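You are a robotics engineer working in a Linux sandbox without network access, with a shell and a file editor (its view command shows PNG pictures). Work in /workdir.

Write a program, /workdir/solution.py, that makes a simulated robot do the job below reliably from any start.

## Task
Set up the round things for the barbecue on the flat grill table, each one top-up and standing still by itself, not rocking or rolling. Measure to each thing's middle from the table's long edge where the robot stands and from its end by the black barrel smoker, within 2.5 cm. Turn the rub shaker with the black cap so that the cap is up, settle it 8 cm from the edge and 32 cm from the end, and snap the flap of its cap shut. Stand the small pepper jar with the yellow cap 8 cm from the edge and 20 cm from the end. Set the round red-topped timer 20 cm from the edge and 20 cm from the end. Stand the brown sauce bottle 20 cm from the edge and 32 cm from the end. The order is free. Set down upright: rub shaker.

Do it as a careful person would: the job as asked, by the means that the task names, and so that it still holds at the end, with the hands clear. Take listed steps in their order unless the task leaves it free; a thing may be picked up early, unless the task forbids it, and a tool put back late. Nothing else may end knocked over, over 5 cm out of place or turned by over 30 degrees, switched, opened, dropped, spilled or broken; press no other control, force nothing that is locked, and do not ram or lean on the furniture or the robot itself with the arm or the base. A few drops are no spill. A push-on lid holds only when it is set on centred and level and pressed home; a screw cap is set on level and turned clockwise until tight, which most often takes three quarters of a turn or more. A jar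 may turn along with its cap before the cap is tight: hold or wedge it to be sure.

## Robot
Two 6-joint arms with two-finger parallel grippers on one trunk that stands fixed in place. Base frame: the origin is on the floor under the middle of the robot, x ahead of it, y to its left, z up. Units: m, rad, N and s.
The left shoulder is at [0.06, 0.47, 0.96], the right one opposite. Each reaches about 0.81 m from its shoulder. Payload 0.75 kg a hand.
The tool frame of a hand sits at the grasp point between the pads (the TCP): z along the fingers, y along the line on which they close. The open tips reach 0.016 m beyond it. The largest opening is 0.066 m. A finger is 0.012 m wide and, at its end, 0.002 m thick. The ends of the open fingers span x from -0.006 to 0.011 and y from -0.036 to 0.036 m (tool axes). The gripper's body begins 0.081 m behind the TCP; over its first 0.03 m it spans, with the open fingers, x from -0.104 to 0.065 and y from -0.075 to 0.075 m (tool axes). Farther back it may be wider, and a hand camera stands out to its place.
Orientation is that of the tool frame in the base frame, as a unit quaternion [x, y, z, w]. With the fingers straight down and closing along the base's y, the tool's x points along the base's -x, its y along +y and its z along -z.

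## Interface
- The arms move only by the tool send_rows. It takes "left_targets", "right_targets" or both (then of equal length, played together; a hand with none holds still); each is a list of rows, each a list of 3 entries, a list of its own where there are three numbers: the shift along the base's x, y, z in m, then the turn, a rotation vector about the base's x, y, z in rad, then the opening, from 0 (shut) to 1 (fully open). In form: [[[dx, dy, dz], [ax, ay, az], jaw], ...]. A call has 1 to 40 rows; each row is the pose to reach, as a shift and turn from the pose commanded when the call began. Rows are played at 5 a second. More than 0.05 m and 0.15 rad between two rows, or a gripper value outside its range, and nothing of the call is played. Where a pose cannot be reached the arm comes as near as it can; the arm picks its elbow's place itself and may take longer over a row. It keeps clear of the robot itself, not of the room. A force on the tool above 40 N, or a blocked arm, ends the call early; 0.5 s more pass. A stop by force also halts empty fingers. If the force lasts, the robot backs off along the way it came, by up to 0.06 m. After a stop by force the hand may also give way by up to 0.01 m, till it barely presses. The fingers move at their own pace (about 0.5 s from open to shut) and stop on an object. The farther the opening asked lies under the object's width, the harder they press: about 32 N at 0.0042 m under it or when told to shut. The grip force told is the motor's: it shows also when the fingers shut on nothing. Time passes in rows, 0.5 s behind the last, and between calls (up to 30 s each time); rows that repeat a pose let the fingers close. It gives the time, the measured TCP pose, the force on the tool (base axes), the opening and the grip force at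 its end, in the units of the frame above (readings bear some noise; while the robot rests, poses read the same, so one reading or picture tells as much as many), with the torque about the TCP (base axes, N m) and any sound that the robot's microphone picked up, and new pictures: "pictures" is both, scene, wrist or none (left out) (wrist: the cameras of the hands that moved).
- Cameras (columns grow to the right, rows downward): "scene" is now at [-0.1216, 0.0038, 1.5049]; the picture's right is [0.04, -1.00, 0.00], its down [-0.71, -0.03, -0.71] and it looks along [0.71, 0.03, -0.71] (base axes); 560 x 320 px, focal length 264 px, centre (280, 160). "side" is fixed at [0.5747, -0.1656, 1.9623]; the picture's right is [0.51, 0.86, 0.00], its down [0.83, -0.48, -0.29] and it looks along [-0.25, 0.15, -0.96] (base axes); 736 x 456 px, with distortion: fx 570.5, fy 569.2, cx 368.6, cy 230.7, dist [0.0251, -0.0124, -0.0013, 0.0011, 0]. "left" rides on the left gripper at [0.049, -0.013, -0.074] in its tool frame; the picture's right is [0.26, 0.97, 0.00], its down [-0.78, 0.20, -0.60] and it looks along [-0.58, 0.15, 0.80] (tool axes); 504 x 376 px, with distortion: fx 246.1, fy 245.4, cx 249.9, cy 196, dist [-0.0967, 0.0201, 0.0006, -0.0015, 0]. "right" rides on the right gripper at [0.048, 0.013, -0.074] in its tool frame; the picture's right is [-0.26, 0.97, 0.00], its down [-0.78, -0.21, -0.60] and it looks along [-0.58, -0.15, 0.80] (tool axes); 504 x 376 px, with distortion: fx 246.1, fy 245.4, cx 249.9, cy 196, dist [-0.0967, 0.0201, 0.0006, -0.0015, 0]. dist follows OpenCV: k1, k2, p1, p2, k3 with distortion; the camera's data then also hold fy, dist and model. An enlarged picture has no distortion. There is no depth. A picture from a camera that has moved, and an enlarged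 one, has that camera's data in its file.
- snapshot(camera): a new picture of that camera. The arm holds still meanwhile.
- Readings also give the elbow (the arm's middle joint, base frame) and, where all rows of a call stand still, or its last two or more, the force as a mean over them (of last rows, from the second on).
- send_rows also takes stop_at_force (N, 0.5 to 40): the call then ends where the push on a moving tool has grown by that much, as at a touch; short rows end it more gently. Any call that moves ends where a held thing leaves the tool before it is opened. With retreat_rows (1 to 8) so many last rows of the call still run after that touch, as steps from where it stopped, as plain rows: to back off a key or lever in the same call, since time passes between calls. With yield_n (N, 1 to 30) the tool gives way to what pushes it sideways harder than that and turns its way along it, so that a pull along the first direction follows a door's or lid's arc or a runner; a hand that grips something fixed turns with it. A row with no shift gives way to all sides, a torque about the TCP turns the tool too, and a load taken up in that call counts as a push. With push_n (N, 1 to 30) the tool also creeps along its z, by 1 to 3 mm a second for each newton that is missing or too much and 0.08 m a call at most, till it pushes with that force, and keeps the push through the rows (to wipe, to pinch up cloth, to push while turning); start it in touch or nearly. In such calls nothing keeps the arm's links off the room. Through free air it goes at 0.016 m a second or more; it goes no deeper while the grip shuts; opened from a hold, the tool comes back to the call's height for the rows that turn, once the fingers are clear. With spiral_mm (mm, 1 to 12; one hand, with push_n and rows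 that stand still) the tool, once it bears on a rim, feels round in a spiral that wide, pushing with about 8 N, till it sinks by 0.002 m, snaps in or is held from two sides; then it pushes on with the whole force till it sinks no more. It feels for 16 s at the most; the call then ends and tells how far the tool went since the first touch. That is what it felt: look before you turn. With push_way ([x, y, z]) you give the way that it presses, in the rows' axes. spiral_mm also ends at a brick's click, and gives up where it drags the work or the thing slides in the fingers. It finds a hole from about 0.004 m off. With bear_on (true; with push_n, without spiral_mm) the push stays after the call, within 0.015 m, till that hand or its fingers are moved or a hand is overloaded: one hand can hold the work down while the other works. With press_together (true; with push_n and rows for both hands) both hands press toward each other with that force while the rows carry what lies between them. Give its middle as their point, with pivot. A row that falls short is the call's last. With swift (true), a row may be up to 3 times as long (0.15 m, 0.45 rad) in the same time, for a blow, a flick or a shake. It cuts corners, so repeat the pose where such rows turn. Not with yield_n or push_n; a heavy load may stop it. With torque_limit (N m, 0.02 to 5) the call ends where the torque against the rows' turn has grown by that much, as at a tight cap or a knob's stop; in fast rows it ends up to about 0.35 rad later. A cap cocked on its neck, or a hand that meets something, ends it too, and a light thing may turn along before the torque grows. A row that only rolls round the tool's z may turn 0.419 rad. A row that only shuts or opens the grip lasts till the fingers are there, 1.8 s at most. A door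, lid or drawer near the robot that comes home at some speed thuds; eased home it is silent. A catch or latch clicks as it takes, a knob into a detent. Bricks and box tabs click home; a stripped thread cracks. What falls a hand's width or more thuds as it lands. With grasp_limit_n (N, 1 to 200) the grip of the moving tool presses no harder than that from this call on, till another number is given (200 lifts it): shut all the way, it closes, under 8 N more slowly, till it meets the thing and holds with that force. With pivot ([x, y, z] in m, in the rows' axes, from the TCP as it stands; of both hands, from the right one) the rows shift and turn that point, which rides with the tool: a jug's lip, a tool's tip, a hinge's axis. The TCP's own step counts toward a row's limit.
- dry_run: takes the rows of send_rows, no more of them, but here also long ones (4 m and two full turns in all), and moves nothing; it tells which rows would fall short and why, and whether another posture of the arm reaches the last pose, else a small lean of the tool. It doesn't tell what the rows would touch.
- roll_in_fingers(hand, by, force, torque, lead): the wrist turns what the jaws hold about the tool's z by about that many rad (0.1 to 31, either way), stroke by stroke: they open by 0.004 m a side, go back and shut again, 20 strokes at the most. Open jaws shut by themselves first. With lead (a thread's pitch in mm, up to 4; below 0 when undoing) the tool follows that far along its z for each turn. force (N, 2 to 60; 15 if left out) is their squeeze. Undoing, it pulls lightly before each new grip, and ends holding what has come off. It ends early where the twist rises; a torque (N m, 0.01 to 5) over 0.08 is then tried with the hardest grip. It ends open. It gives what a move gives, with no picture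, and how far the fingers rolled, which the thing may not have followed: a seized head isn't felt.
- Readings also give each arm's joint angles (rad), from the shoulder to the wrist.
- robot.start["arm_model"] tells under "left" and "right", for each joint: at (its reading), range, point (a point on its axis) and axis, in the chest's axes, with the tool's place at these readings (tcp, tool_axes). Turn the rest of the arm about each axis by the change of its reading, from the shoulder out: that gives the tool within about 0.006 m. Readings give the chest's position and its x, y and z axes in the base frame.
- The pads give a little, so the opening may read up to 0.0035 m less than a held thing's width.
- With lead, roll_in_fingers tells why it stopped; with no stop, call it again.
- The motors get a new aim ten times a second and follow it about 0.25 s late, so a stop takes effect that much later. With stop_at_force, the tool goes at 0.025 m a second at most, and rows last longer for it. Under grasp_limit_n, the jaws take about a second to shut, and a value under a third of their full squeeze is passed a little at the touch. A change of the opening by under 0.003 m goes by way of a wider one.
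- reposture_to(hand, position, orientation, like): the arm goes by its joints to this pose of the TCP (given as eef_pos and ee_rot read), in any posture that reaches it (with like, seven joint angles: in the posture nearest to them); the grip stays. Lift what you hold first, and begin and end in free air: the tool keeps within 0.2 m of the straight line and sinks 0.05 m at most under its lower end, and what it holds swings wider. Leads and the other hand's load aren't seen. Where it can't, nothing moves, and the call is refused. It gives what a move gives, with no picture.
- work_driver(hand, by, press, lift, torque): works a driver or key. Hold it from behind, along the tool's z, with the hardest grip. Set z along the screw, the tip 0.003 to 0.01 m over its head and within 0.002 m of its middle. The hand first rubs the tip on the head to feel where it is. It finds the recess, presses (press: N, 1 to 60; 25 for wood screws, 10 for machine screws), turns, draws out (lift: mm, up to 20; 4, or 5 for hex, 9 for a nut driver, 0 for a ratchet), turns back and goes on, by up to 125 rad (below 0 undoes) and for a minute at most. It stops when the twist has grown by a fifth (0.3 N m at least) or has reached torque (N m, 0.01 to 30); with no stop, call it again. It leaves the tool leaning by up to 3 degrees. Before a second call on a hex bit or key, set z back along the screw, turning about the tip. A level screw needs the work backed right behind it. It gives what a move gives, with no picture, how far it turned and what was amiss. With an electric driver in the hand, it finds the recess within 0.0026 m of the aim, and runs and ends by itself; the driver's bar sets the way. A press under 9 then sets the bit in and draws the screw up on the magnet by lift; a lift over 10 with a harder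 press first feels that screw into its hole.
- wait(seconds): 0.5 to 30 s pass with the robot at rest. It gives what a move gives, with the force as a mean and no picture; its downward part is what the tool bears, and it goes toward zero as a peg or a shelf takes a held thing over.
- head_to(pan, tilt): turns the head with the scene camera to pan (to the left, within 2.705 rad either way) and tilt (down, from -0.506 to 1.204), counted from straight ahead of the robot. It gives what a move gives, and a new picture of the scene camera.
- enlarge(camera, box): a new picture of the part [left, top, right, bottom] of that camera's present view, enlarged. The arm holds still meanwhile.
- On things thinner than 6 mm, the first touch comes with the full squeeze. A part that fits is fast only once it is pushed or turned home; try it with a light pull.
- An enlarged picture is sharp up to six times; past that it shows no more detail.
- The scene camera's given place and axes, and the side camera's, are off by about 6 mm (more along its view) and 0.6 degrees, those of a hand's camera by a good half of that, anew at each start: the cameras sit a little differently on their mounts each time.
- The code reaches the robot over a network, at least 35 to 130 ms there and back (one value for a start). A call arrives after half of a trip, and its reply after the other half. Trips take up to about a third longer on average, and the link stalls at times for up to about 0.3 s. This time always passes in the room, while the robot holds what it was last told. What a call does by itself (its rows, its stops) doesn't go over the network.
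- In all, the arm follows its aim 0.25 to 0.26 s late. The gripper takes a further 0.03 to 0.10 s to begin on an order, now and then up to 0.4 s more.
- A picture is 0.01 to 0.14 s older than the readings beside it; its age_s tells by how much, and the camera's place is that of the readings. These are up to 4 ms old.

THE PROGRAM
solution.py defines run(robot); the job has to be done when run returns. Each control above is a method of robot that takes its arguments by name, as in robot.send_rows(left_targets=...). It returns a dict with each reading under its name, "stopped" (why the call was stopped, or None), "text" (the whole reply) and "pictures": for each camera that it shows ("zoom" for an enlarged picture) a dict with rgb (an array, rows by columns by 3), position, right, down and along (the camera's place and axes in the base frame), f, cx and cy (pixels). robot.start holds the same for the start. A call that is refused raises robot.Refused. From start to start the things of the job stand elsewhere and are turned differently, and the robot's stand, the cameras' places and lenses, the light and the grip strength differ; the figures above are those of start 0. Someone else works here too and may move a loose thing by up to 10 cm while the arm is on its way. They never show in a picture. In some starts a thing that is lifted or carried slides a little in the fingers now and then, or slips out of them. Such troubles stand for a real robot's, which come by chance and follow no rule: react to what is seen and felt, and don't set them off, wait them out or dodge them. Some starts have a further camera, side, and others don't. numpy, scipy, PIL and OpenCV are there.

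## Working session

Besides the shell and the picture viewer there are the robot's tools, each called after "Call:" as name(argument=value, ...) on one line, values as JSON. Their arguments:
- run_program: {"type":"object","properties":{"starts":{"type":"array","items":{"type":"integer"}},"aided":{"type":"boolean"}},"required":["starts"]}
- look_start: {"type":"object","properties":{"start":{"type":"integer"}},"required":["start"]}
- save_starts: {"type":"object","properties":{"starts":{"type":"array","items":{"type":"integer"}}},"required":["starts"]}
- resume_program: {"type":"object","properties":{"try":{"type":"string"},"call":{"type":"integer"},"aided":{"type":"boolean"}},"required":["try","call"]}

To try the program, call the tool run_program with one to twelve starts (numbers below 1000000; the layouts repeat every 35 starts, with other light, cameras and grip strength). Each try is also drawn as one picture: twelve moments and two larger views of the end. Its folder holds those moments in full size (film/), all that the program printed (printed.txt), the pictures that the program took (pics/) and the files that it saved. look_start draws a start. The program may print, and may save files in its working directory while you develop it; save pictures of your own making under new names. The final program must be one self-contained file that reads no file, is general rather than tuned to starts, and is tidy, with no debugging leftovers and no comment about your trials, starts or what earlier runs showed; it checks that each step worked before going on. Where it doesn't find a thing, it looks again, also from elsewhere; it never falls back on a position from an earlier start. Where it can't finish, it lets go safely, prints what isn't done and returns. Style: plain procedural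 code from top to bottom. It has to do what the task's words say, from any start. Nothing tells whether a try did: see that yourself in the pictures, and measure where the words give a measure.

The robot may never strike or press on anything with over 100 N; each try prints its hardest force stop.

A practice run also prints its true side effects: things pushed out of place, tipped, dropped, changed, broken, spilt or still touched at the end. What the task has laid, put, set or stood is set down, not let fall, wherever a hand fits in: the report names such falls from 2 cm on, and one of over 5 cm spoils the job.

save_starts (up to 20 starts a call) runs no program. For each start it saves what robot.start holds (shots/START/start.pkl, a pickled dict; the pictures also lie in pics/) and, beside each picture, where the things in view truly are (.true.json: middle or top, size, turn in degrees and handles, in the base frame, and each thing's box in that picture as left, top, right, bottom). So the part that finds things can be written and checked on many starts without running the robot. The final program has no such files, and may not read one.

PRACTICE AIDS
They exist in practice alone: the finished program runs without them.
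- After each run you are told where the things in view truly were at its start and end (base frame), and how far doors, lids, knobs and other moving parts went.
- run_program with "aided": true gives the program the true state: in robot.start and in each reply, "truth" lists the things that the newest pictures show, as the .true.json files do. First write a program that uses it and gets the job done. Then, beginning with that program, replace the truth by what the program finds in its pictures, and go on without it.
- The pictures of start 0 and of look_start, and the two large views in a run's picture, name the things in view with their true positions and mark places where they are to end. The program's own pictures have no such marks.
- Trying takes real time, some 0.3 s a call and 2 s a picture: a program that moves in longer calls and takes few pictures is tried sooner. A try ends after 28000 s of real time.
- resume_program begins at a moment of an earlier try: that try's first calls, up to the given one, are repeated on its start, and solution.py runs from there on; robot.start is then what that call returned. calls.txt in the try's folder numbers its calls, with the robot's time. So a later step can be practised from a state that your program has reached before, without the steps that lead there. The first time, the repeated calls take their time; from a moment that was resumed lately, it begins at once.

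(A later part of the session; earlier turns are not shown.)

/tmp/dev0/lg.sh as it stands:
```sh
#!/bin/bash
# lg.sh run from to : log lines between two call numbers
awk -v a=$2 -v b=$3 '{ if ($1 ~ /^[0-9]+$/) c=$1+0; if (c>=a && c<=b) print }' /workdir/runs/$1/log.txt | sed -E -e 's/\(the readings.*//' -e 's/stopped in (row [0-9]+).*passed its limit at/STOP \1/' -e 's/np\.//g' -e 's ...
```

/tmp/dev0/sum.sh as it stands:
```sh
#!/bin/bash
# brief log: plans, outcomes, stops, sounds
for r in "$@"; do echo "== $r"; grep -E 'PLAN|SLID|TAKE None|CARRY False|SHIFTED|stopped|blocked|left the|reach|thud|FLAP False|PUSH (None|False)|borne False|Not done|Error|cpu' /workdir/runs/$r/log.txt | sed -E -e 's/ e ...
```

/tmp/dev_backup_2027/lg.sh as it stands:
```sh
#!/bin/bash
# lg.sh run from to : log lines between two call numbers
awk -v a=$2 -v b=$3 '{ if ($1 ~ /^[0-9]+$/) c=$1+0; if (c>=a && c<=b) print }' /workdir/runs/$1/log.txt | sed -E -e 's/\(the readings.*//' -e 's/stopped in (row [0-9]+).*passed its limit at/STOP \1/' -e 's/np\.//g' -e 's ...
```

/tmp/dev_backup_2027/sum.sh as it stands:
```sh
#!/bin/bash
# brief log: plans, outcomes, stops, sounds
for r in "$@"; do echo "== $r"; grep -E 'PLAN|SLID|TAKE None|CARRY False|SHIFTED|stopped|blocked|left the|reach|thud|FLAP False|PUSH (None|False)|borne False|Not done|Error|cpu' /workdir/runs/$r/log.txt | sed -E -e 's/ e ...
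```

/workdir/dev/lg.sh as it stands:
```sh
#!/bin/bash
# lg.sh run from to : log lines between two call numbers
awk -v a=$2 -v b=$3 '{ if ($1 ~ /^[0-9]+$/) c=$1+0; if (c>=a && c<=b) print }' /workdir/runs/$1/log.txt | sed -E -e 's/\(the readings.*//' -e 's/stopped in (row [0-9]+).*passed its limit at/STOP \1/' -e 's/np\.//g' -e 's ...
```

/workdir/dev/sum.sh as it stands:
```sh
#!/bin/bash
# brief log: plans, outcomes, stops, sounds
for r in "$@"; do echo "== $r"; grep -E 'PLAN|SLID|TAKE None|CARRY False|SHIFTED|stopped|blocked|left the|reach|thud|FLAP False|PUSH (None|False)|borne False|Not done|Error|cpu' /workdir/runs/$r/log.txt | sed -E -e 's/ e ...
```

```bash
cd /workdir; dev/sum.sh 027_start83 027_start54 027_start122; grep -E 'find|SURVEY|CAP|FLAP|PUSH' runs/027_start83/log.txt | cut -c1-230
```

```text
== 027_start83
PLAN timer/r c0.6 sl0.80 az-20>-20 [ 0.4111 -0.2237 0.8 ]
TAKE None
PLAN timer/r c1.8 sl0.95 az30>0 [ 0.4111 -0.2237 0.8 ]
PLAN timer/r c0.3 sl0.95 az-40>-40 [ 0.4111 -0.2237 0.8 ]
PLAN jar/r c1.1 sl0.55 az20>-70 [ 0.2911 -0.2224 0.8 ]
102 mv r [ 0.2582 -0.1746 1.0521] F [0.6, -1.2, -8.1] w 0.066 ['right hand out of reach, approached as far as the arm can: row 6 (
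PLAN bottle/l c1.1 sl0.20 az-20>-20 [ 0.4124 -0.1037 0.8 ]
TAKE None
PLAN jar/r c0.4 sl0.85 az-10>-10 [ 0.2911 -0.2224 0.8 ]
114 mv r [ 0.2588 -0.1753 1.0591] F [2.1, 6.3, -3.9] w 0.066 ['right hand out of reach, approached as far as the arm can: row 1 (r
TAKE None
117 mv r [ 0.2588 -0.1757 1.0608] F [2.0, 7.4, -5.0] w 0.066 ['right hand out of reach, approached as far as the arm can: row 1 (r
PLAN jar/r c0.4 sl1.15 az170>170 [ 0.2911 -0.2224 0.8 ]
TAKE None
PLAN jar/r c0.4 sl1.00 az140>140 [ 0.2911 -0.2224 0.8 ]
PLAN shaker/l c2.8 sl0.40 az-26>-120 [ 0.2924 -0.1024 0.8 ]
PLAN bottle/l c1.2 sl0.20 az-50>-100 [ 0.4124 -0.1037 0.8 ]
TAKE None
PLAN bottle/l c2.7 sl0.20 az-50>-100 [ 0.4124 -0.1037 0.8 ]
TAKE None
PLAN bottle/l c2.9 sl0.50 az-40>-90 [ 0.4124 -0.1037 0.8 ]
TAKE None
PLAN bottle/l c3.1 sl0.50 az-20>-90 [ 0.4124 -0.1037 0.8 ]
TAKE None
PLAN shaker/l c0.5 sl0.55 az-110>-110 [ 0.2924 -0.1024 0.8 ]
PLAN bottle/l c4.4 sl0.50 az-40>-90 [ 0.4124 -0.1037 0.8 ]
TAKE None
PLAN bottle/l c4.6 sl0.50 az-20>-90 [ 0.4124 -0.1037 0.8 ]
TAKE None
PLAN bottle/l c5.9 sl0.50 az-40>-90 [ 0.4124 -0.1037 0.8 ]
TAKE None
PLAN bottle/l c6.1 sl0.50 az-20>-90 [ 0.4124 -0.1037 0.8 ]
TAKE None
Not done: the bottle is not on its place; the shaker's flap is not shut.
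cpu 142
== 027_start54
PLAN bottle/l c0.6 sl0.80 az-30>-50 [ 0.3661 -0.0148 0.8 ]
PLAN timer/l c11.5 sl0.68 az-70>-30 [ 0.3679 -0.1248 0.8 ]
64 mv l [0.6374 0.1214 1.0432] F [-32.3, 12.2, -10.7] w 0.0602 STOP row 6 40 N 
65 mv l [0.6376 0.1225 1.0353] F [-30.7, 11.7, -9.1] w 0.0602 STOP row 7 40 N 
66 mv l [0.6361 0.123 1.0334] F [-29.6, 10.9, -10.2] w 0.0602 STOP row 12 40 N 
CARRY False
68 mv l [0.6361 0.123 1.0315] F [-15.6, 5.1, -5.4] w 0.0602 STOP row 4 40 N 
70 mv l [0.6359 0.1228 1.0233] F [-12.0, 3.9, -2.6] w 0.0602 STOP row 3 40 N 
PLAN bottle/l c0.6 sl0.80 az-50>-50 [0.4301 0.0512 0.8 ]
PLAN timer/l c4.8 sl0.68 az-60>-90 [ 0.3138 -0.1806 0.8 ]
SHIFTED {'timer': (([0.6823, 0.0708, 0.8 ]), ([0.0003, 0.0001, 1. ]))}
TAKE None
PLAN jar/l c2.4 sl0.55 az-90>-90 [0.5817 0.2637 0.8 ]
PLAN timer/l c17.2 sl0.68 az-40>-90 [ 0.3138 -0.1806 0.8 ]
TAKE None
PLAN timer/l c19.7 sl0.68 az-40>-40 [ 0.3679 -0.1248 0.8 ]
TAKE None
PLAN timer/l c20.9 sl0.68 az-40>-40 [ 0.3679 -0.1248 0.8 ]
TAKE None
PLAN timer/l c5.5 sl0.68 az-50>-50 [ 0.3679 -0.1248 0.8 ]
PLAN timer/r c0.5 sl0.95 az20>20 [ 0.432 -0.0687 0.8 ]
PLAN jar/l c0.9 sl1.00 az-30>-30 [ 0.312 -0.0707 0.8 ]
PLAN jar/l c0.3 sl0.85 az-50>-50 [ 0.312 -0.0707 0.8 ]
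PLAN shaker/l c4.3 sl0.40 az1>-80 [0.3101 0.0493 0.8 ]
cpu 400
== 027_start122
PLAN jar/r c0.4 sl0.85 az-20>-20 [ 0.2831 -0.2285 0.8 ]
PLAN timer/r c4.7 sl0.68 az60>80 [ 0.403 -0.2298 0.8 ]
PLAN bottle/l c6.7 sl0.20 az-20>-20 [ 0.4044 -0.1098 0.8 ]
95 mv l [0.7132 0.0601 0.9684] F [3.6, -2.0, -2.1] w 0.0545 STOP row 6 40 N 
99 mv l [0.7124 0.0598 0.9697] F [-2.1, 1.0, 0.3] w 0.0545 STOP row 5 40 N 
102 mv l [0.7133 0.0624 0.9698] F [2.0, -1.7, -0.6] w 0.0545 STOP row 5 40 N 
PLAN shaker/l c3.1 sl0.40 az-1>-90 [ 0.2844 -0.1085 0.8 ]
PLAN shaker/r c0.5 sl0.70 az-30>-30 [ 0.2844 -0.1085 0.8 ]
cpu 32
3   find bottle 0.59 jar 0.61 timer 0.66 shaker 0.20 shaker~ 0.66
3 SURVEY {'bottle': ([271.3, 195.3], np.True_), 'jar': ([321.0, 176.0], np.True_), 'timer': ([80.3, 140.9], np.True_), 'shaker': ([155.5, 258.5], np.False_)}
12   find bottle 0.60 jar 0.55 timer 0.66 shaker 0.20 shaker~ 0.66
12 SURVEY {'bottle': ([271.1, 195.3], np.True_), 'jar': ([319.4, 176.3], np.True_), 'timer': ([134.5, 170.7], np.True_), 'shaker': ([155.6, 258.5], np.False_)}
42   find bottle 0.60 jar 0.61 timer 0.66 shaker 0.21 shaker~ 0.66
42 SURVEY {'bottle': ([271.1, 195.4], np.True_), 'jar': ([321.0, 176.1], np.True_), 'timer': ([-11.6, -1.2], np.True_), 'shaker': ([155.4, 258.5], np.False_)}
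73   find bottle 0.59 jar 0.61 timer 0.67 shaker 0.19 shaker~ 0.67
73 SURVEY {'bottle': ([271.0, 195.2], np.True_), 'jar': ([321.0, 176.1], np.True_), 'timer': ([1.7, 1.7], np.True_), 'shaker': ([155.6, 258.6], np.False_)}
103   find bottle 0.61 jar 0.55 jar~ 0.52 timer 0.45 timer~ 0.41 shaker 0.22 shaker~ 0.67
104   find timer 0.44 timer~ 0.41
105   find timer 0.67
105   find timer 0.00
105 SURVEY {'bottle': ([271.2, 195.2], np.True_), 'jar': ([-21.6, 11.3], np.True_), 'shaker': ([155.7, 258.5], np.False_), 'timer': ([-9.6, 1.9], np.True_)}
111   find bottle 0.61 jar 0.55 timer 0.43 timer~ 0.40 shaker 0.22 shaker~ 0.67
112   find timer 0.45 timer~ 0.43
113   find timer 0.66
113   find timer 0.00
113 SURVEY {'bottle': ([271.1, 195.2], np.True_), 'jar': ([-21.7, 11.2], np.True_), 'shaker': ([155.6, 258.5], np.False_), 'timer': ([-9.6, 1.9], np.True_)}
118   find bottle 0.61 jar 0.55 jar~ 0.50 timer 0.43 timer~ 0.39 shaker 0.22 shaker~ 0.68
119   find timer 0.42 timer~ 0.42
120   find timer 0.67
120   find timer 0.00
120 SURVEY {'bottle': ([271.2, 195.2], np.True_), 'jar': ([-21.7, 11.3], np.True_), 'shaker': ([155.5, 258.5], np.False_), 'timer': ([-9.6, 2.0], np.True_)}
127   find bottle 0.60 jar 0.58 jar~ 0.50 timer 0.67 shaker 0.20 shaker~ 0.66
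127 SURVEY {'bottle': ([271.2, 195.3], np.True_), 'jar': ([-20.0, 10.5], np.True_), 'timer': ([1.6, 1.7], np.True_), 'shaker': ([155.7, 258.6], np.False_)}
161   find bottle 0.59 jar 0.59 timer 0.67 shaker 0.27 shaker~ 0.66
161 SURVEY {'bottle': ([271.3, 195.2], np.True_), 'jar': ([2.3, -0.2], np.True_), 'timer': ([1.6, 1.7], np.True_), 'shaker': ([155.6, 258.6], np.False_)}
197   find bottle 0.60 jar 0.58 timer 0.66 shaker 0.65
197 SURVEY {'bottle': ([271.3, 195.3], np.True_), 'jar': ([2.4, -0.3], np.True_), 'timer': ([1.6, 1.8], np.True_), 'shaker': ([10.3, -10.4], np.True_)}
203   find bottle 0.61 bottle~ 0.41 jar 0.58 timer 0.66 shaker 0.65
203 SURVEY {'bottle': ([270.9, 195.4], np.True_), 'jar': ([2.4, -0.3], np.True_), 'timer': ([1.6, 1.8], np.True_), 'shaker': ([10.4, -10.4], np.True_)}
209   find bottle 0.61 bottle~ 0.40 jar 0.58 timer 0.66 shaker 0.65
209 SURVEY {'bottle': ([271.1, 195.4], np.True_), 'jar': ([2.4, -0.3], np.True_), 'timer': ([1.7, 1.7], np.True_), 'shaker': ([10.3, -10.4], np.True_)}
215   find bottle 0.60 bottle~ 0.41 jar 0.58 timer 0.66 shaker 0.65
215 SURVEY {'bottle': ([271.0, 195.3], np.True_), 'jar': ([2.3, -0.3], np.True_), 'timer': ([1.7, 1.7], np.True_), 'shaker': ([10.3, -10.4], np.True_)}
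221   find bottle 0.61 bottle~ 0.40 jar 0.58 timer 0.66 shaker 0.65
222   find bottle 0.55 bottle~ 0.44
223   find bottle 0.60
223   find bottle 0.61
223 SURVEY {'jar': ([2.4, -0.3], np.True_), 'timer': ([1.7, 1.7], np.True_), 'shaker': ([10.2, -10.4], np.True_), 'bottle': ([271.0, 195.2], np.True_)}
257   find bottle 0.61 bottle~ 0.40 jar 0.59 timer 0.66 shaker 0.65
258   find bottle 0.55 bottle~ 0.44
259   find bottle 0.60
259   find bottle 0.61
259 SURVEY {'jar': ([2.4, -0.3], np.True_), 'timer': ([1.7, 1.7], np.True_), 'shaker': ([0.1, 1.5], np.True_), 'bottle': ([271.2, 195.3], np.True_)}
265   find bottle 0.61 bottle~ 0.40 jar 0.58 timer 0.66 shaker 0.65
266   find bottle 0.55 bottle~ 0.44
267   find bottle 0.60
267   find bottle 0.61
267 SURVEY {'jar': ([2.4, -0.3], np.True_), 'timer': ([1.7, 1.7], np.True_), 'shaker': ([0.1, 1.6], np.True_), 'bottle': ([271.1, 195.2], np.True_)}
273   find bottle 0.61 bottle~ 0.41 jar 0.58 timer 0.67 shaker 0.65
274   find bottle 0.55 bottle~ 0.44
275   find bottle 0.60
275   find bottle 0.62
275 SURVEY {'jar': ([2.3, -0.3], np.True_), 'timer': ([1.7, 1.7], np.True_), 'shaker': ([0.1, 1.5], np.True_), 'bottle': ([271.2, 195.3], np.True_)}
281   find bottle 0.61 bottle~ 0.41 jar 0.59 timer 0.67 shaker 0.65
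282   find bottle 0.55 bottle~ 0.44
283   find bottle 0.60
283   find bottle 0.61
283 SURVEY {'jar': ([2.3, -0.3], np.True_), 'timer': ([1.7, 1.7], np.True_), 'shaker': ([-0.0, 1.6], np.True_), 'bottle': ([271.1, 195.2], np.True_)}
289   find bottle 0.60 bottle~ 0.41 jar 0.59 timer 0.66 shaker 0.65
290   find bottle 0.55 bottle~ 0.44
291   find bottle 0.60
291   find bottle 0.60
291 SURVEY {'jar': ([2.3, -0.3], np.True_), 'timer': ([1.6, 1.7], np.True_), 'shaker': ([0.0, 1.5], np.True_), 'bottle': ([271.0, 195.2], np.True_)}
```

```bash
cd /workdir; dev/lg.sh 027_start83 73 125 | cut -c1-220; echo ...; dev/lg.sh 027_start83 197 216 | cut -c1-220; cat dev/p3_motion.py
```

```text
73 find bottle 0.59 jar 0.61 timer 0.67 shaker 0.19 shaker~ 0.67
73 SURVEY {'bottle': ([271.0, 195.2], True_), 'jar': ([321.0, 176.1], True_), 'timer': ([1.7, 1.7], True_), 'shaker': ([155.6, 258.6], False_)}
PLAN jar/r c1.1 sl0.55 az20>-70 [0.2911 -0.2224 0.8 ]
74 mv r [0.4969 -0.0883 0.9236] err [-2.9 -1.3 -9.6] lat -0.3 0.7deg F [1.4, 0.9, 3.5] w 0.066 
76 near jar 0.57 vs expected [-15.3 -7.9 -0.3] axis [0.031 0.05 0.998]
 merged [0.5985 -0.0515 0.8639] [-2.5 1.6 -0. ]
77 mv r [0.5329 -0.075 0.9039] err [-1.5 -0.2 -1.8] lat 0.3 0.3deg F [-11.0, -9.9, 4.7] w 0.066 
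79 near jar 0.58 vs expected [1. -0.9 -3.6] axis [0.018 0.057 0.998]
 merged [0.5991 -0.0527 0.861 ] [-2.7 1.1 0.8]
80 mv r [0.5605 -0.0674 0.8844] err [-1. -1. -1.2] lat -0.5 0.5deg F [-12.5, -10.9, 5.3] w 0.066 
82 near jar 0.56 vs expected [0.5 -0.4 -1.5] axis [-0.007 0.047 0.999]
 merged [0.5992 -0.0533 0.8596] [-2.7 0.6 1.1]
83 mv r [0.571 -0.0634 0.8791] err [0.7 0.4 0.7] lat 0.1 0.4deg F [-13.1, -9.9, 6.8] w 0.066 
84 mv r [0.5978 -0.0521 0.857 ] err [-1.4 1.2 -2.6] lat 1.7 0.5deg F [-13.9, -11.4, 6.1] w 0.066 
 TRUTH spice jar ((0.587, -0.054, 0.85), 0
85 jaw 0.0 0.0396 [0.5989 -0.0517 0.8577] 33.1 
TAKE (([48.5, 0. , 30.8]), ([-12.9, -7. , -0.4]), ([0.2, 1.4, -2.6]))
 TRUTH spice jar ((0.585, -0.057, 0.861), 1
88 mv r [0.5972 -0.0538 0.8673] err [-1.7 -2.1 -15.4] lat -0.9 1.7deg F [-0.3, -0.1, -9.8] w 0.0396 
 TRUTH spice jar ((0.587, -0.053, 0.876), 0
89 mv r [0.5984 -0.05 0.8831] err [-0.5 1.7 0.4] lat 1.8 0.4deg F [11.4, 12.7, -10.1] w 0.0396 
 TRUTH spice jar ((0.587, -0.053, 0.877), 1
90 held jar turn 0.0 slide 0.0 aside 0.0
 TRUTH spice jar ((0.587, -0.054, 0.878), 1
91 mv r [0.5991 -0.0509 0.885 ] err [0.8 -1.1 2.6] lat -1.4 0.4deg F [-1.1, -2.6, -2.7] w 0.0396 
 TRUTH spice jar ((0.265, -0.218, 0.889), 4
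92 mv r [0.2785 -0.2265 0.9049] err [0.7 1.9 22.7] lat 0.4 3.5deg F [4.8, 14.6, -8.3] w 0.0392 
 TRUTH spice jar ((0.262, -0.22, 0.858), 5
93 mv r [0.2766 -0.2298 0.8735] err [-1.3 -1.3 0.5] lat -1.7 0.4deg F [-0.8, 2.0, 4.1] w 0.0392 
94 held jar turn 0.0 slide 0.0 aside 0.0
CARRY True
 TRUTH spice jar ((0.263, -0.221, 0.855), 5
95 mv r [0.2771 -0.2302 0.87 ] err [0.5 -0.4 0.5] lat 0.3 0.3deg F [-4.7, -6.9, 4.7] w 0.0392 
 TRUTH spice jar ((0.262, -0.22, 0.851), 5
96 mv r [0.2764 -0.2297 0.8667] err [-0.2 0.1 0.7] lat -0.2 0.3deg F [1.7, 3.6, 3.3] w 0.0392 
 TRUTH spice jar ((0.263, -0.22, 0.851), 5
97 mv r [0.2772 -0.2296 0.8666] err [0.6 0.2 3.9] lat 0.5 0.4deg F [-2.0, 3.0, 12.6] w 0.0392 
 TRUTH spice jar ((0.262, -0.219, 0.851), 3
98 mv r [0.2762 -0.2292 0.8662] err [-0.4 0.6 3.6] lat -0.3 0.5deg F [-6.5, -7.4, 17.2] w 0.039 
 borne True
 TRUTH spice jar ((0.259, -0.218, 0.85), 0
100 jaw 1.0 0.066 [0.2758 -0.2303 0.8642] 0.1 
101 mv r [0.2579 -0.179 0.8994] err [-0.1 0. -0.6] lat -0.1 0.3deg F [-5.2, -16.8, 1.9] w 0.066 
102 mv r [0.2582 -0.1746 1.0521] err [-42.1 295.4 -105.9] lat 295.4 86.8deg F [0.6, -1.2, -8.1] w 0.066 ['right hand out of reach, approached as far a
103 find bottle 0.61 jar 0.55 jar~ 0.52 timer 0.45 timer~ 0.41 shaker 0.22 shaker~ 0.67
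104 find timer 0.44 timer~ 0.41
105 find timer 0.67
105 find timer 0.00
105 SURVEY {'bottle': ([271.2, 195.2], True_), 'jar': ([-21.6, 11.3], True_), 'shaker': ([155.7, 258.5], False_), 'timer': ([-9.6, 1.9], True_)}
PLAN bottle/l c1.1 sl0.20 az-20>-20 [0.4124 -0.1037 0.8 ]
106 mv l [0.5531 0.1373 0.973 ] err [-2.2 -0.8 -11. ] lat -1.6 0.7deg F [3.3, -2.3, 6.7] w 0.066 
108 near bottle 0.43 vs expected [-45.7 -27.8 -5.3] axis [0.009 -0.124 0.992]
 merged [0.6384 0.0611 0.959 ] [6. 0.3 -0. ]
TAKE None
109 mv l [0.494 0.1603 0.9881] err [0.6 1.2 1.6] lat 1.4 0.2deg F [12.7, -8.7, -4.5] w 0.066 
110 mv l [0.302 0.4703 1.166 ] err [1.7 0.3 8. ] lat 0.3 0.4deg F [-10.0, -1.4, -13.0] w 0.066 
111 find bottle 0.61 jar 0.55 timer 0.43 timer~ 0.40 shaker 0.22 shaker~ 0.67
112 find timer 0.45 timer~ 0.43
113 find timer 0.66
113 find timer 0.00
113 SURVEY {'bottle': ([271.1, 195.2], True_), 'jar': ([-21.7, 11.2], True_), 'shaker': ([155.6, 258.5], False_), 'timer': ([-9.6, 1.9], True_)}
PLAN jar/r c0.4 sl0.85 az-10>-10 [0.2911 -0.2224 0.8 ]
114 mv r [0.2588 -0.1753 1.0591] err [80.6 19.8 93.9] lat 33.6 60.6deg F [2.1, 6.3, -3.9] w 0.066 ['right hand out of reach, approached as far as the 
116 near jar 0.00 vs expected [-30. -30. -10.] axis [-0.001 -0.001 1. ]
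TAKE None
117 mv r [0.2588 -0.1757 1.0608] err [-41.5 294.3 -97.2] lat 294.3 86.4deg F [2.0, 7.4, -5.0] w 0.066 ['right hand out of reach, approached as far as 
118 find bottle 0.61 jar 0.55 jar~ 0.50 timer 0.43 timer~ 0.39 shaker 0.22 shaker~ 0.68
119 find timer 0.42 timer~ 0.42
120 find timer 0.67
120 find timer 0.00
120 SURVEY {'bottle': ([271.2, 195.2], True_), 'jar': ([-21.7, 11.3], True_), 'shaker': ([155.5, 258.5], False_), 'timer': ([-9.6, 2.0], True_)}
PLAN jar/r c0.4 sl1.15 az170>170 [0.2911 -0.2224 0.8 ]
122 mv r [0.3121 -0.1615 0.9083] err [-13.5 59.6 -79.4] lat -56.3 129.6deg F [2.5, 2.0, 7.5] w 0.066 
124 near jar 0.08 vs expected [-10.6 -9.4 10.6] axis [-0.012 -0.006 1. ]
TAKE None
125 mv r [0.3116 -0.1976 0.9615] err [-0.3 1.2 0. ] lat 1.0 0.4deg F [-0.3, 1.8, -10.2] w 0.066 
...
197 find bottle 0.60 jar 0.58 timer 0.66 shaker 0.65
197 SURVEY {'bottle': ([271.3, 195.3], True_), 'jar': ([2.4, -0.3], True_), 'timer': ([1.6, 1.8], True_), 'shaker': ([10.3, -10.4], True_)}
PLAN bottle/l c1.2 sl0.20 az-50>-100 [0.4124 -0.1037 0.8 ]
198 mv l [0.5939 0.1955 0.9719] err [-2.2 -0.6 -12. ] lat -2.0 1.2deg F [5.4, -2.0, 6.1] w 0.066 
200 near bottle 0.53 vs expected [-43.9 -18.5 -13.6] axis [-0.041 -0.134 0.99 ]
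 merged [0.6392 0.0695 0.9546] [6.5 -2.2 -0. ]
TAKE None
201 mv l [0.5561 0.244 0.9849] err [2.6 -0.6 -0.6] lat 1.6 0.2deg F [15.0, -5.3, -6.5] w 0.066 
202 mv l [0.3016 0.4714 1.1682] err [1.3 1.4 10.2] lat 1.4 0.9deg F [-9.8, 0.3, -14.3] w 0.066 
203 find bottle 0.61 bottle~ 0.41 jar 0.58 timer 0.66 shaker 0.65
203 SURVEY {'bottle': ([270.9, 195.4], True_), 'jar': ([2.4, -0.3], True_), 'timer': ([1.6, 1.8], True_), 'shaker': ([10.4, -10.4], True_)}
PLAN bottle/l c2.7 sl0.20 az-50>-100 [0.4124 -0.1037 0.8 ]
204 mv l [0.5919 0.1954 0.9745] err [-3.8 -0.8 -9.4] lat -3.4 1.1deg F [3.1, -2.1, 6.3] w 0.066 
206 near bottle 0.52 vs expected [-43.4 -18.4 -13.8] axis [-0.042 -0.134 0.99 ]
 merged [0.6392 0.0693 0.9542] [6.5 -2.2 -0. ]
TAKE None
207 mv l [0.5519 0.2443 0.9877] err [0.8 -0.1 0.4] lat 0.5 0.2deg F [15.4, -4.6, -6.2] w 0.066 
208 mv l [0.3027 0.4697 1.1669] err [2.4 -0.3 8.9] lat -0.3 1.0deg F [-8.7, -1.1, -11.2] w 0.066 
209 find bottle 0.61 bottle~ 0.40 jar 0.58 timer 0.66 shaker 0.65
209 SURVEY {'bottle': ([271.1, 195.4], True_), 'jar': ([2.4, -0.3], True_), 'timer': ([1.7, 1.7], True_), 'shaker': ([10.3, -10.4], True_)}
PLAN bottle/l c2.9 sl0.50 az-40>-90 [0.4124 -0.1037 0.8 ]
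210 mv l [0.5894 0.1707 1.0139] err [-0. 1.3 -8.6] lat 1.0 0.8deg F [3.9, -0.2, 5.9] w 0.066 
212 near bottle 0.58 vs expected [-36.6 -15.3 -4.8] axis [-0.066 -0.103 0.992]
 merged [0.6437 0.0707 0.956 ] [5. -3.4 -0. ]
TAKE None
213 mv l [0.5446 0.2062 1.0439] err [-1.6 -1.6 -1.4] lat -2.3 0.4deg F [15.4, -7.3, -2.7] w 0.066 
214 mv l [0.3031 0.4712 1.1705] err [2.8 1.2 12.5] lat 1.2 0.7deg F [-7.1, -1.4, -10.8] w 0.066 
215 find bottle 0.60 bottle~ 0.41 jar 0.58 timer 0.66 shaker 0.65
215 SURVEY {'bottle': ([271.0, 195.3], True_), 'jar': ([2.3, -0.3], True_), 'timer': ([1.7, 1.7], True_), 'shaker': ([10.3, -10.4], True_)}
PLAN bottle/l c3.1 sl0.50 az-20>-90 [0.4124 -0.1037 0.8 ]
216 mv l [0.5657 0.1322 1.0127] err [-3.4 -1.7 -10. ] lat -2.8 0.7deg F [2.5, -3.0, 6.8] w 0.066 
# ---------------------------------------------------------------- the arms
# Both arms are described by the right arm's joint directions; MIRROR converts the readings.

HANDS = ("left", "right")
SHOULDER = {"left": np.array([0.06, 0.47, 0.96]), "right": np.array([0.06, -0.47, 0.96])}
MIRROR = {"left": np.array([-1, 1, 1, -1, 1, -1]), "right": np.ones(6)}
UPPER_ARM, FOREARM, WRIST_TO_TCP = np.array([0.0596, 0.0, 0.3]), 0.3, 0.2
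JOINT_LOW = np.array([-2.0, -1.6, 0.45, -2.9, 0.22, -2.95])
JOINT_HIGH = np.array([2.0, 1.15, 2.8, 2.9, 2.12, 2.95])
PARKED = np.array([0.0, -0.337, 1.585, 0.0, 1.9, 0.0])
FRICTION = np.array([0.003, 0.0155, 0.0065, 0.004, 0.005, 0.002])  # how far a moving joint trails


def euler(order, angles):
    flat = np.reshape(angles, (-1, len(order)))
    return Rotation.from_euler(order, flat).as_matrix().reshape(np.shape(angles)[:-1] + (3, 3))


def arm_pose(hand, joints):
    """TCP, tool frame and elbow for these joint angles."""
    elbow = SHOULDER[hand] + euler("ZY", joints[..., :2]) @ UPPER_ARM
    forearm = euler("ZY", np.stack([joints[..., 0], joints[..., 1] + joints[..., 2]], axis=-1))
    frame = forearm @ euler("ZYZ", joints[..., 3:])
    return elbow + FOREARM * forearm[..., 2] + WRIST_TO_TCP * frame[..., 2], frame, elbow


def joints_for(hand, tcp, frame):
    """Joint angles for these tool poses, with the elbow up and the wrist bent down."""
    wrist = tcp - WRIST_TO_TCP * frame[..., 2] - SHOULDER[hand]
    upper, crook = np.linalg.norm(UPPER_ARM), np.arctan2(UPPER_ARM[0], UPPER_ARM[2])
    bend = np.arccos(np.clip((dot(wrist, wrist)[..., 0] - upper ** 2 - FOREARM ** 2)
                             / (2 * upper * FOREARM), -1, 1))
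    swing = np.arctan2(wrist[..., 1], wrist[..., 0])
    lean = (np.arctan2(np.hypot(wrist[..., 0], wrist[..., 1]), wrist[..., 2])
            - np.arctan2(FOREARM * np.sin(bend), upper + FOREARM * np.cos(bend)))
    m = np.swapaxes(euler("ZY", np.stack([swing, lean + bend], axis=-1)), -1, -2) @ frame
    return np.stack([swing, lean - crook, bend + crook, np.arctan2(m[..., 1, 2], m[..., 0, 2]),
                     np.arccos(np.clip(m[..., 2, 2], -1, 1)), np.arctan2(m[..., 2, 1], -m[..., 2, 0])], axis=-1)


def read_pose(state, hand):
    reply = state["reply"]
    return np.array(reply[hand + "_eef_pos"]), Rotation.from_quat(reply[hand + "_ee_rot"]).as_matrix()


def read_joints(state, hand):
    return np.delete(state["reply"][hand + "_joint angles"], 2) * MIRROR[hand]


def send_poses(robot, state, hand, tcps, frames):
    """Play tool poses as rows, the first being the pose commanded now; tells whether all were played."""
    poses = [(tcps[0], frames[0])]
    for tcp, frame in zip(tcps[1:], frames[1:]):
        last, shift, spin = poses[-1], tcp - poses[-1][0], turn_between(poses[-1][1], frame)
        count = int(max(np.linalg.norm(shift) / 0.045, np.linalg.norm(spin) / 0.14)) + 1
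        poses += [(last[0] + shift * t, turn(spin * t) @ last[1]) for t in np.arange(1, count + 1) / count]
    while len(poses) > 1:
        rows = [[(tcp - poses[0][0]).tolist(), turn_between(poses[0][1], frame).tolist(), state["jaw"][hand]]
                for tcp, frame in poses[1:41]]
        rows = list(itertools.takewhile(lambda row: np.linalg.norm(row[1]) < 2.8, rows))
        state["reply"] = robot.send_rows(**{hand + "_targets": rows})
        state["heard"] += "".join(line for line in state["reply"]["text"].splitlines() if line.startswith("heard"))
        if state["reply"]["stopped"]:
            return False
        poses = poses[len(rows):]
    return True


def play_path(robot, state, hand, path, pace):
    """Play these joint angles, at most pace a row and slower at long reach, leading each joint by its friction."""
    path = np.vstack([read_joints(state, hand), path])
    tcps, frames, _ = arm_pose(hand, path)
    effort = np.max([np.linalg.norm(np.diff(tcps, axis=0), axis=1) / pace,
                     np.linalg.norm(turn_between(frames[:-1], frames[1:]), axis=1) / min(4.5 * pace, 0.12),
                     np.abs(np.diff(path, axis=0)).max(1) / (0.025 + 0.135 * ramp(path[1:, 2], 1.05, 1.7))], axis=0)
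    progress = np.concatenate([[0], np.cumsum(effort + 1e-6)])
    count = int(progress[-1]) + 3
    row = np.arange(count)
    times = np.concatenate([[0], np.cumsum(np.minimum(np.minimum(row + 1, count - row) / 3, 1))])
    times = np.append(times, times[-1]) * progress[-1] / times[-1]
    path = np.stack([np.interp(times, progress, joint) for joint in path.T], axis=1)
    leads = [state["lead"][hand]]
    for step in np.diff(path, axis=0):
        leads.append(np.clip(leads[-1] + 6 * step, -FRICTION, FRICTION))
    played = send_poses(robot, state, hand, *arm_pose(hand, path + leads)[:2])
    moved = read_joints(state, hand) - path[0]
    stuck = np.clip(leads[-1] + path[-1] - path[0], -FRICTION, FRICTION)
    nudged = np.where(np.abs(moved) > 0.0015, np.sign(moved) * FRICTION, stuck)
    state["lead"][hand] = played * np.where(np.ptp(path, axis=0) < FRICTION, nudged, leads[-1])
    return played


def follow(robot, state, hand, path, pace):
    """Move through these joint angles. Friction alone can trip the force stop, so go on slower after one."""
    for _ in range(3):
        if play_path(robot, state, hand, path, pace):
            return True
        if "force" not in state["reply"]["stopped"]:
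            break
        path, pace = path[np.abs(path - read_joints(state, hand)).sum(1).argmin():], pace / 2
    return False


def straight(hand, tcp, frame, end_tcp, end_frame, count=10):
    """Joint angles along the straight line between two tool poses, without the first."""
    t = np.linspace(0, 1, count + 1)[1:, None]
    return joints_for(hand, tcp + t * (end_tcp - tcp), turn(t * turn_between(frame, end_frame)) @ frame)


def move_to(robot, state, hand, tcp, frame, pace=0.02, within=None):
    """Move straight to a pose; with within, go on until the reading lies that near."""
    for _ in range(3):
        if not follow(robot, state, hand, straight(hand, *read_pose(state, hand), tcp, frame), pace):
            return False
        if within is None or np.linalg.norm(read_pose(state, hand)[0] - tcp) < within:
            break
    return np.linalg.norm(read_pose(state, hand)[0] - tcp) < 0.03


def set_jaw(robot, state, hand, jaw, rows=2):
    """Open or shut the fingers evenly over so many rows."""
    steps = list(np.linspace(state["jaw"][hand], jaw, rows + 1)[1:]) + [jaw, jaw]
    state["reply"] = robot.send_rows(**{hand + "_targets": [[[0, 0, 0], [0, 0, 0], float(s)] for s in steps]})
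    state["jaw"][hand] = jaw


def overhead(hand, tcp, frame):
    """Joint angles that hold the hand as it is, high above the table and drawn in if need be."""
    inward = unit((SHOULDER[hand] - tcp + WRIST_TO_TCP * frame[:, 2]) * [1, 1, 0])
    top = np.array([tcp[0], tcp[1], max(tcp[2], TABLE_Z + 0.29)])
    joints = joints_for(hand, top + np.arange(0, 0.2, 0.01)[:, None] * inward, frame)
    return joints[np.argmax(joints[:, 2] > 1.15)]


def swing(start, end):
    """Joint angles on the way between two postures, leaning back halfway to stay high."""
    t = np.linspace(0, 1, 25)[1:, None]
    return start + t * (end - start) - np.sin(np.pi * t) * [0, min(0.25, np.abs(end - start).max() / 4), 0, 0, 0, 0]


def way_down(hand, tcp, frame):
    """Joint angles from overhead down to this pose."""
    top = overhead(hand, tcp, frame)
    return np.vstack([top, straight(hand, arm_pose(hand, top)[0], frame, tcp, frame)])


def way_up(state, hand):
    return way_down(hand, *read_pose(state, hand))[-2::-1]


def reach_for(robot, state, hand, tcp, frame):
    """Go up, over the things and down to this pose."""
    up, down = way_up(state, hand), way_down(hand, tcp, frame)
    return follow(robot, state, hand, np.vstack([up, swing(up[-1], down[0]), down[1:]]), 0.035)


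def park(robot, state, hand):
    """Take the hand up and out of the head camera's way."""
    if np.abs(read_joints(state, hand) - PARKED).max() > 0.15:
        up = way_up(state, hand)
        follow(robot, state, hand, np.vstack([up, swing(up[-1], PARKED)]), 0.035)
```

```bash
cd /workdir; grep -E 'out of reach' runs/027_start83/log.txt | cut -c1-700; echo; grep -h -o "out of reach[^']*" runs/0*/log.txt | sed -E 's/[0-9.]+/N/g' | cut -c1-220 | sort | uniq -c | sort -rn | head; grep -l 'out of reach' runs/0*/log.txt; sed -n '100,103p;114p;122p' runs/027_start83/calls.txt | cut -c1-400
```

```text
102     mv r [ 0.2582 -0.1746  1.0521] err [ -42.1  295.4 -105.9] lat 295.4 86.8deg F [0.6, -1.2, -8.1] w 0.066  ['right hand out of reach, approached as far as the arm can: row 6 (row 6: joint 5 at its end (1 is at the shoulder); short by 0.011 m and 0.0 rad)']
114     mv r [ 0.2588 -0.1753  1.0591] err [80.6 19.8 93.9] lat 33.6 60.6deg F [2.1, 6.3, -3.9] w 0.066  ['right hand out of reach, approached as far as the arm can: row 1 (row 1: joint 5 at its end (1 is at the shoulder); short by 0.016 m and 0.017 rad)']
117     mv r [ 0.2588 -0.1757  1.0608] err [-41.5 294.3 -97.2] lat 294.3 86.4deg F [2.0, 7.4, -5.0] w 0.066  ['right hand out of reach, approached as far as the arm can: row 1 (row 1: joint 5 at its end (1 is at the shoulder); short by 0.014 m and 0.017 rad)']

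      3 out of reach, approached as far as the arm can: row N (row N: joint N at its end (N is at the shoulder); short by N m and N rad)
runs/027_start83/log.txt
100 192.3 s send_rows
101 194.6 s send_rows
102 196.5 s send_rows
103 196.6 s enlarge
114 234.3 s send_rows
122 254.7 s send_rows
```

```bash
cd /workdir; dev/lg.sh 027_start54 0 75 | grep -v -E 'TRUTH|near|merged' | cut -c1-200 | tail -42; grep -E 'SURVEY|PLAN|TAKE' runs/027_start54/log.txt | sed 's/np.//g' | cut -c1-200
```

```text
31 mv l [0.4012 -0.0059 0.9616] err [0.9 0.7 -0.1] lat 1.1 0.2deg F [-1.9, 1.6, -0.9] w 0.0594 
32 mv l [0.4002 -0.0076 0.9594] err [-0.1 -1. 1.8] lat -0.8 0.6deg F [2.7, -0.9, 4.2] w 0.0594 
33 mv l [0.4004 -0.0061 0.9556] err [0.1 0.5 0.2] lat 0.4 0.7deg F [1.0, -2.6, 2.1] w 0.0594 
34 mv l [0.4003 -0.0074 0.9555] err [0. -0.8 3.9] lat -0.6 0.6deg F [-1.0, 2.4, 2.2] w 0.0594 
 borne True
36 jaw 1.0 0.0659 [0.4002 -0.0072 0.9556] 0.0 
37 mv l [0.3708 0.0275 1.0067] err [-0.6 -1.7 5.6] lat -1.6 0.7deg F [10.5, -15.0, -2.4] w 0.0659 
38 mv l [0.3035 0.4686 1.1701] err [3.2 -1.4 12.1] lat -1.4 0.8deg F [-0.1, -0.7, 3.9] w 0.0659 
39 find bottle 0.50 bottle~ 0.35 jar 0.54 timer 0.63 shaker 0.40 shaker~ 0.66
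40 find bottle 0.46 bottle~ 0.39
41 find bottle 0.54 bottle~ 0.33
41 find bottle 0.50
41 SURVEY {'jar': ([186.5, 142.3], True_), 'timer': ([159.0, 194.4], True_), 'shaker': ([148.1, 247.9], False_), 'bottle': ([-44.9, -53.8], True_)}
PLAN timer/l c11.5 sl0.68 az-70>-30 [0.3679 -0.1248 0.8 ]
42 mv l [0.5475 0.2284 0.9066] err [-6.4 0.4 -7.4] lat -5.9 1.3deg F [4.1, 0.0, 5.8] w 0.0659 
45 mv l [0.6129 0.1834 0.8758] err [-0.5 0.8 -4.2] lat -0.1 0.4deg F [-20.4, 5.5, 1.8] w 0.0659 
46 mv l [0.6136 0.1811 0.8816] err [0.2 -1.5 1.6] lat -0.3 0.3deg F [-15.0, 4.7, -1.4] w 0.0659 
49 mv l [0.6153 0.1569 0.8561] err [-0.3 1.8 -3.1] lat 0.4 0.5deg F [-15.9, 6.1, 5.1] w 0.0659 
50 mv l [0.6129 0.1543 0.8551] err [-2.7 -0.8 -4.1] lat -2.8 0.6deg F [-6.9, 2.1, -5.9] w 0.0659 
51 mv l [0.6175 0.1571 0.8603] err [1.9 2. 1.1] lat 2.5 0.4deg F [-4.0, 0.3, -5.2] w 0.0659 
54 mv l [0.6163 0.147 0.8527] err [-1.4 -1.4 0.7] lat -1.8 0.5deg F [-18.1, 8.2, 4.9] w 0.0659 
55 mv l [0.617 0.1491 0.8516] err [-0.7 0.7 -0.4] lat -0.4 0.3deg F [-21.3, 6.9, 2.8] w 0.0659 
56 mv l [0.6278 0.1217 0.8282] err [0.6 -0.4 -1.2] lat 0.4 0.2deg F [-21.5, 9.0, 5.1] w 0.0659 
57 jaw 0.0 0.0602 [0.6296 0.1215 0.8286] 33.3 
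TAKE (([19.7, 0. , 15.1]), ([36.2, -3.6, 3.4]), ([-1.6, -0.3, -1.9]))
60 mv l [0.6249 0.121 0.8398] err [-4.7 -0.5 -13.8] lat -4.4 1.5deg F [8.6, -4.0, -11.6] w 0.0602 
61 mv l [0.6331 0.123 0.8563] err [3.5 1.5 2.7] lat 3.8 0.8deg F [16.5, -6.4, -9.9] w 0.0602 
62 held timer turn 0.0 slide 0.0 aside 0.0
63 mv l [0.6388 0.1213 1.0556] err [5.7 -1.7 7.2] lat 4.5 0.5deg F [-33.7, 12.9, -12.2] w 0.0602 
64 mv l [0.6374 0.1214 1.0432] err [4.3 -1.6 -5.2] lat 3.4 0.6deg F [-32.3, 12.2, -10.7] w 0.0602 STOP row 6 40 N 
65 mv l [0.6376 0.1225 1.0353] err [4.5 -0.5 -13.1] lat 4.0 1.2deg F [-30.7, 11.7, -9.1] w 0.0602 STOP row 7 40 N 
66 mv l [0.6361 0.123 1.0334] err [3. 0. -15.] lat 2.9 1.3deg F [-29.6, 10.9, -10.2] w 0.0602 STOP row 12 40 N 
CARRY False
67 mv l [0.6379 0.124 1.0265] err [1.8 1. -2.9] lat 2.1 0.3deg F [25.0, -8.7, 5.4] w 0.0602 
68 mv l [0.6361 0.123 1.0315] err [-0. -0. 9.] lat -0.2 0.4deg F [-15.6, 5.1, -5.4] w 0.0602 STOP row 4 40 N 
69 mv l [0.6373 0.1231 1.0133] err [1.2 0.1 -9.2] lat 1.3 1.1deg F [29.8, -10.5, 3.2] w 0.0602 
70 mv l [0.6359 0.1228 1.0233] err [-0.2 -0.2 14. ] lat -0.5 0.3deg F [-12.0, 3.9, -2.6] w 0.0602 STOP row 3 40 N 
71 mv l [0.6384 0.1245 0.9951] err [2.3 1.5 -14.2] lat 3.0 1.9deg F [29.2, -10.1, 3.4] w 0.0602 
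72 mv l [0.6352 0.1207 1.0042] err [-0.9 -2.3 13.1] lat -2.0 1.5deg F [36.0, -12.8, 2.2] w 0.0602 
73 mv l [0.6361 0.1247 1.0031] err [-0. 1.7 2.9] lat 0.6 1.1deg F [12.9, -5.2, 1.7] w 0.0602 
74 mv l [0.6326 0.1226 1.0075] err [-3.5 -0.4 8.4] lat -3.5 0.3deg F [-24.3, 9.8, -5.8] w 0.0602 
75 mv l [0.6375 0.1239 1.0043] err [1.4 0.9 0.8] lat 1.6 0.5deg F [-30.6, 10.4, -6.6] w 0.0602 
4 SURVEY {'bottle': ([141.0, 165.3], True_), 'jar': ([186.6, 142.3], True_), 'timer': ([158.9, 194.6], True_), 'shaker': ([148.1, 247.8], False_)}
PLAN bottle/l c0.6 sl0.80 az-30>-50 [ 0.3661 -0.0148  0.8   ]
TAKE (array([100.8,   0. , 111.1]), array([37.2,  3.4,  4. ]), array([ 1.1, -1.5, -0.7]))
41 SURVEY {'jar': ([186.5, 142.3], True_), 'timer': ([159.0, 194.4], True_), 'shaker': ([148.1, 247.9], False_), 'bottle': ([-44.9, -53.8], True_)}
PLAN timer/l c11.5 sl0.68 az-70>-30 [ 0.3679 -0.1248  0.8   ]
TAKE (array([19.7,  0. , 15.1]), array([36.2, -3.6,  3.4]), array([-1.6, -0.3, -1.9]))
126 SURVEY {'bottle': ([-44.9, -53.8], True_), 'jar': ([186.5, 142.4], True_), 'timer': ([165.4, 196.1], True_), 'shaker': ([147.8, 247.8], False_)}
PLAN bottle/l c0.6 sl0.80 az-50>-50 [0.4301 0.0512 0.8   ]
TAKE (array([107.5,  -0. , 112.6]), array([22.4, -4.9,  4.3]), array([ 1.9, -0.5, -1.5]))
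165 SURVEY {'bottle': ([-2.5, -2.8], True_), 'timer': ([165.3, 196.2], True_), 'shaker': ([148.1, 247.8], False_), 'jar': ([225.9, 119.7], True_)}
PLAN timer/l c4.8 sl0.68 az-60>-90 [ 0.3138 -0.1806  0.8   ]
TAKE None
179 SURVEY {'bottle': ([-2.4, -2.8], True_), 'shaker': ([148.1, 247.8], False_), 'timer': ([250.3, 140.1], True_), 'jar': ([224.7, 120.3], True_)}
PLAN jar/l c2.4 sl0.55 az-90>-90 [0.5817 0.2637 0.8   ]
TAKE (array([57.5,  0. , 35.2]), array([-4.7, 19.2,  5. ]), array([-1.6,  0.2, -1.5]))
222 SURVEY {'bottle': ([-2.2, -2.8], True_), 'timer': ([250.3, 139.2], True_), 'shaker': ([148.3, 247.9], False_), 'jar': ([226.9, 350.8], True_)}
PLAN timer/l c17.2 sl0.68 az-40>-90 [ 0.3138 -0.1806  0.8   ]
TAKE None
236 SURVEY {'bottle': ([-2.4, -2.8], True_), 'shaker': ([148.2, 247.9], False_), 'timer': ([250.4, 141.1], True_), 'jar': ([226.9, 350.9], True_)}
PLAN timer/l c19.7 sl0.68 az-40>-40 [ 0.3679 -0.1248  0.8   ]
TAKE None
250 SURVEY {'bottle': ([-2.3, -2.8], True_), 'shaker': ([148.2, 247.9], False_), 'timer': ([250.3, 142.2], True_), 'jar': ([226.9, 350.9], True_)}
PLAN timer/l c20.9 sl0.68 az-40>-40 [ 0.3679 -0.1248  0.8   ]
TAKE None
264 SURVEY {'bottle': ([-2.3, -2.8], True_), 'shaker': ([148.2, 247.8], False_), 'timer': ([158.2, 143.4], True_), 'jar': ([226.9, 350.9], True_)}
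PLAN timer/l c5.5 sl0.68 az-50>-50 [ 0.3679 -0.1248  0.8   ]
TAKE (array([21.9,  0. , 15.6]), array([10.4,  2.7,  2.4]), array([-1.2, -0.1, -2.6]))
310 SURVEY {'bottle': ([-2.4, -2.9], True_), 'timer': ([-72.5, -43.2], True_), 'shaker': ([148.2, 247.9], False_), 'jar': ([226.9, 351.0], True_)}
PLAN timer/r c0.5 sl0.95 az20>20 [ 0.432  -0.0687  0.8   ]
TAKE (array([14.5,  0. , 20.6]), array([ 23.7, -13. ,  -1.6]), array([0.3, 0.9, 2.1]))
351 SURVEY {'bottle': ([-2.4, -3.0], True_), 'timer': ([-2.3, 0.2], True_), 'shaker': ([148.1, 247.9], False_), 'jar': ([226.9, 350.9], True_)}
PLAN jar/l c0.9 sl1.00 az-30>-30 [ 0.312  -0.0707  0.8   ]
TAKE (array([32.4,  0. , 50.5]), array([36.5,  4.2,  2.4]), array([ 1.1, -2.2, -1.4]))
386 SURVEY {'bottle': ([-2.4, -3.0], True_), 'jar': ([21.5, 10.6], True_), 'timer': ([-2.4, 0.1], True_), 'shaker': ([148.2, 247.9], False_)}
PLAN jar/l c0.3 sl0.85 az-50>-50 [ 0.312  -0.0707  0.8   ]
TAKE (array([39.1, -0. , 45.6]), array([17.5, -7.5,  0.4]), array([ 1.7, -2.8, -2.9]))
422 SURVEY {'bottle': ([-2.4, -3.0], True_), 'jar': ([0.5, 0.2], True_), 'timer': ([-2.0, 0.3], True_), 'shaker': ([148.2, 247.9], False_)}
PLAN shaker/l c4.3 sl0.40 az1>-80 [0.3101 0.0493 0.8   ]
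TAKE (array([66.3, -0. , 32. ]), array([18.1, -6.1, -0.1]), array([-0.6,  0.2,  0.6]))
453 SURVEY {'bottle': ([-3.0, -2.9], True_), 'jar': ([0.5, 0.2], True_), 'timer': ([-2.1, 0.2], True_), 'shaker': ([-4.2, 6.3], True_)}
490 SURVEY {'bottle': ([-3.1, -2.9], True_), 'jar': ([0.5, 0.2], True_), 'timer': ([-2.0, 0.2], True_), 'shaker': ([-4.7, 6.5], True_)}
```

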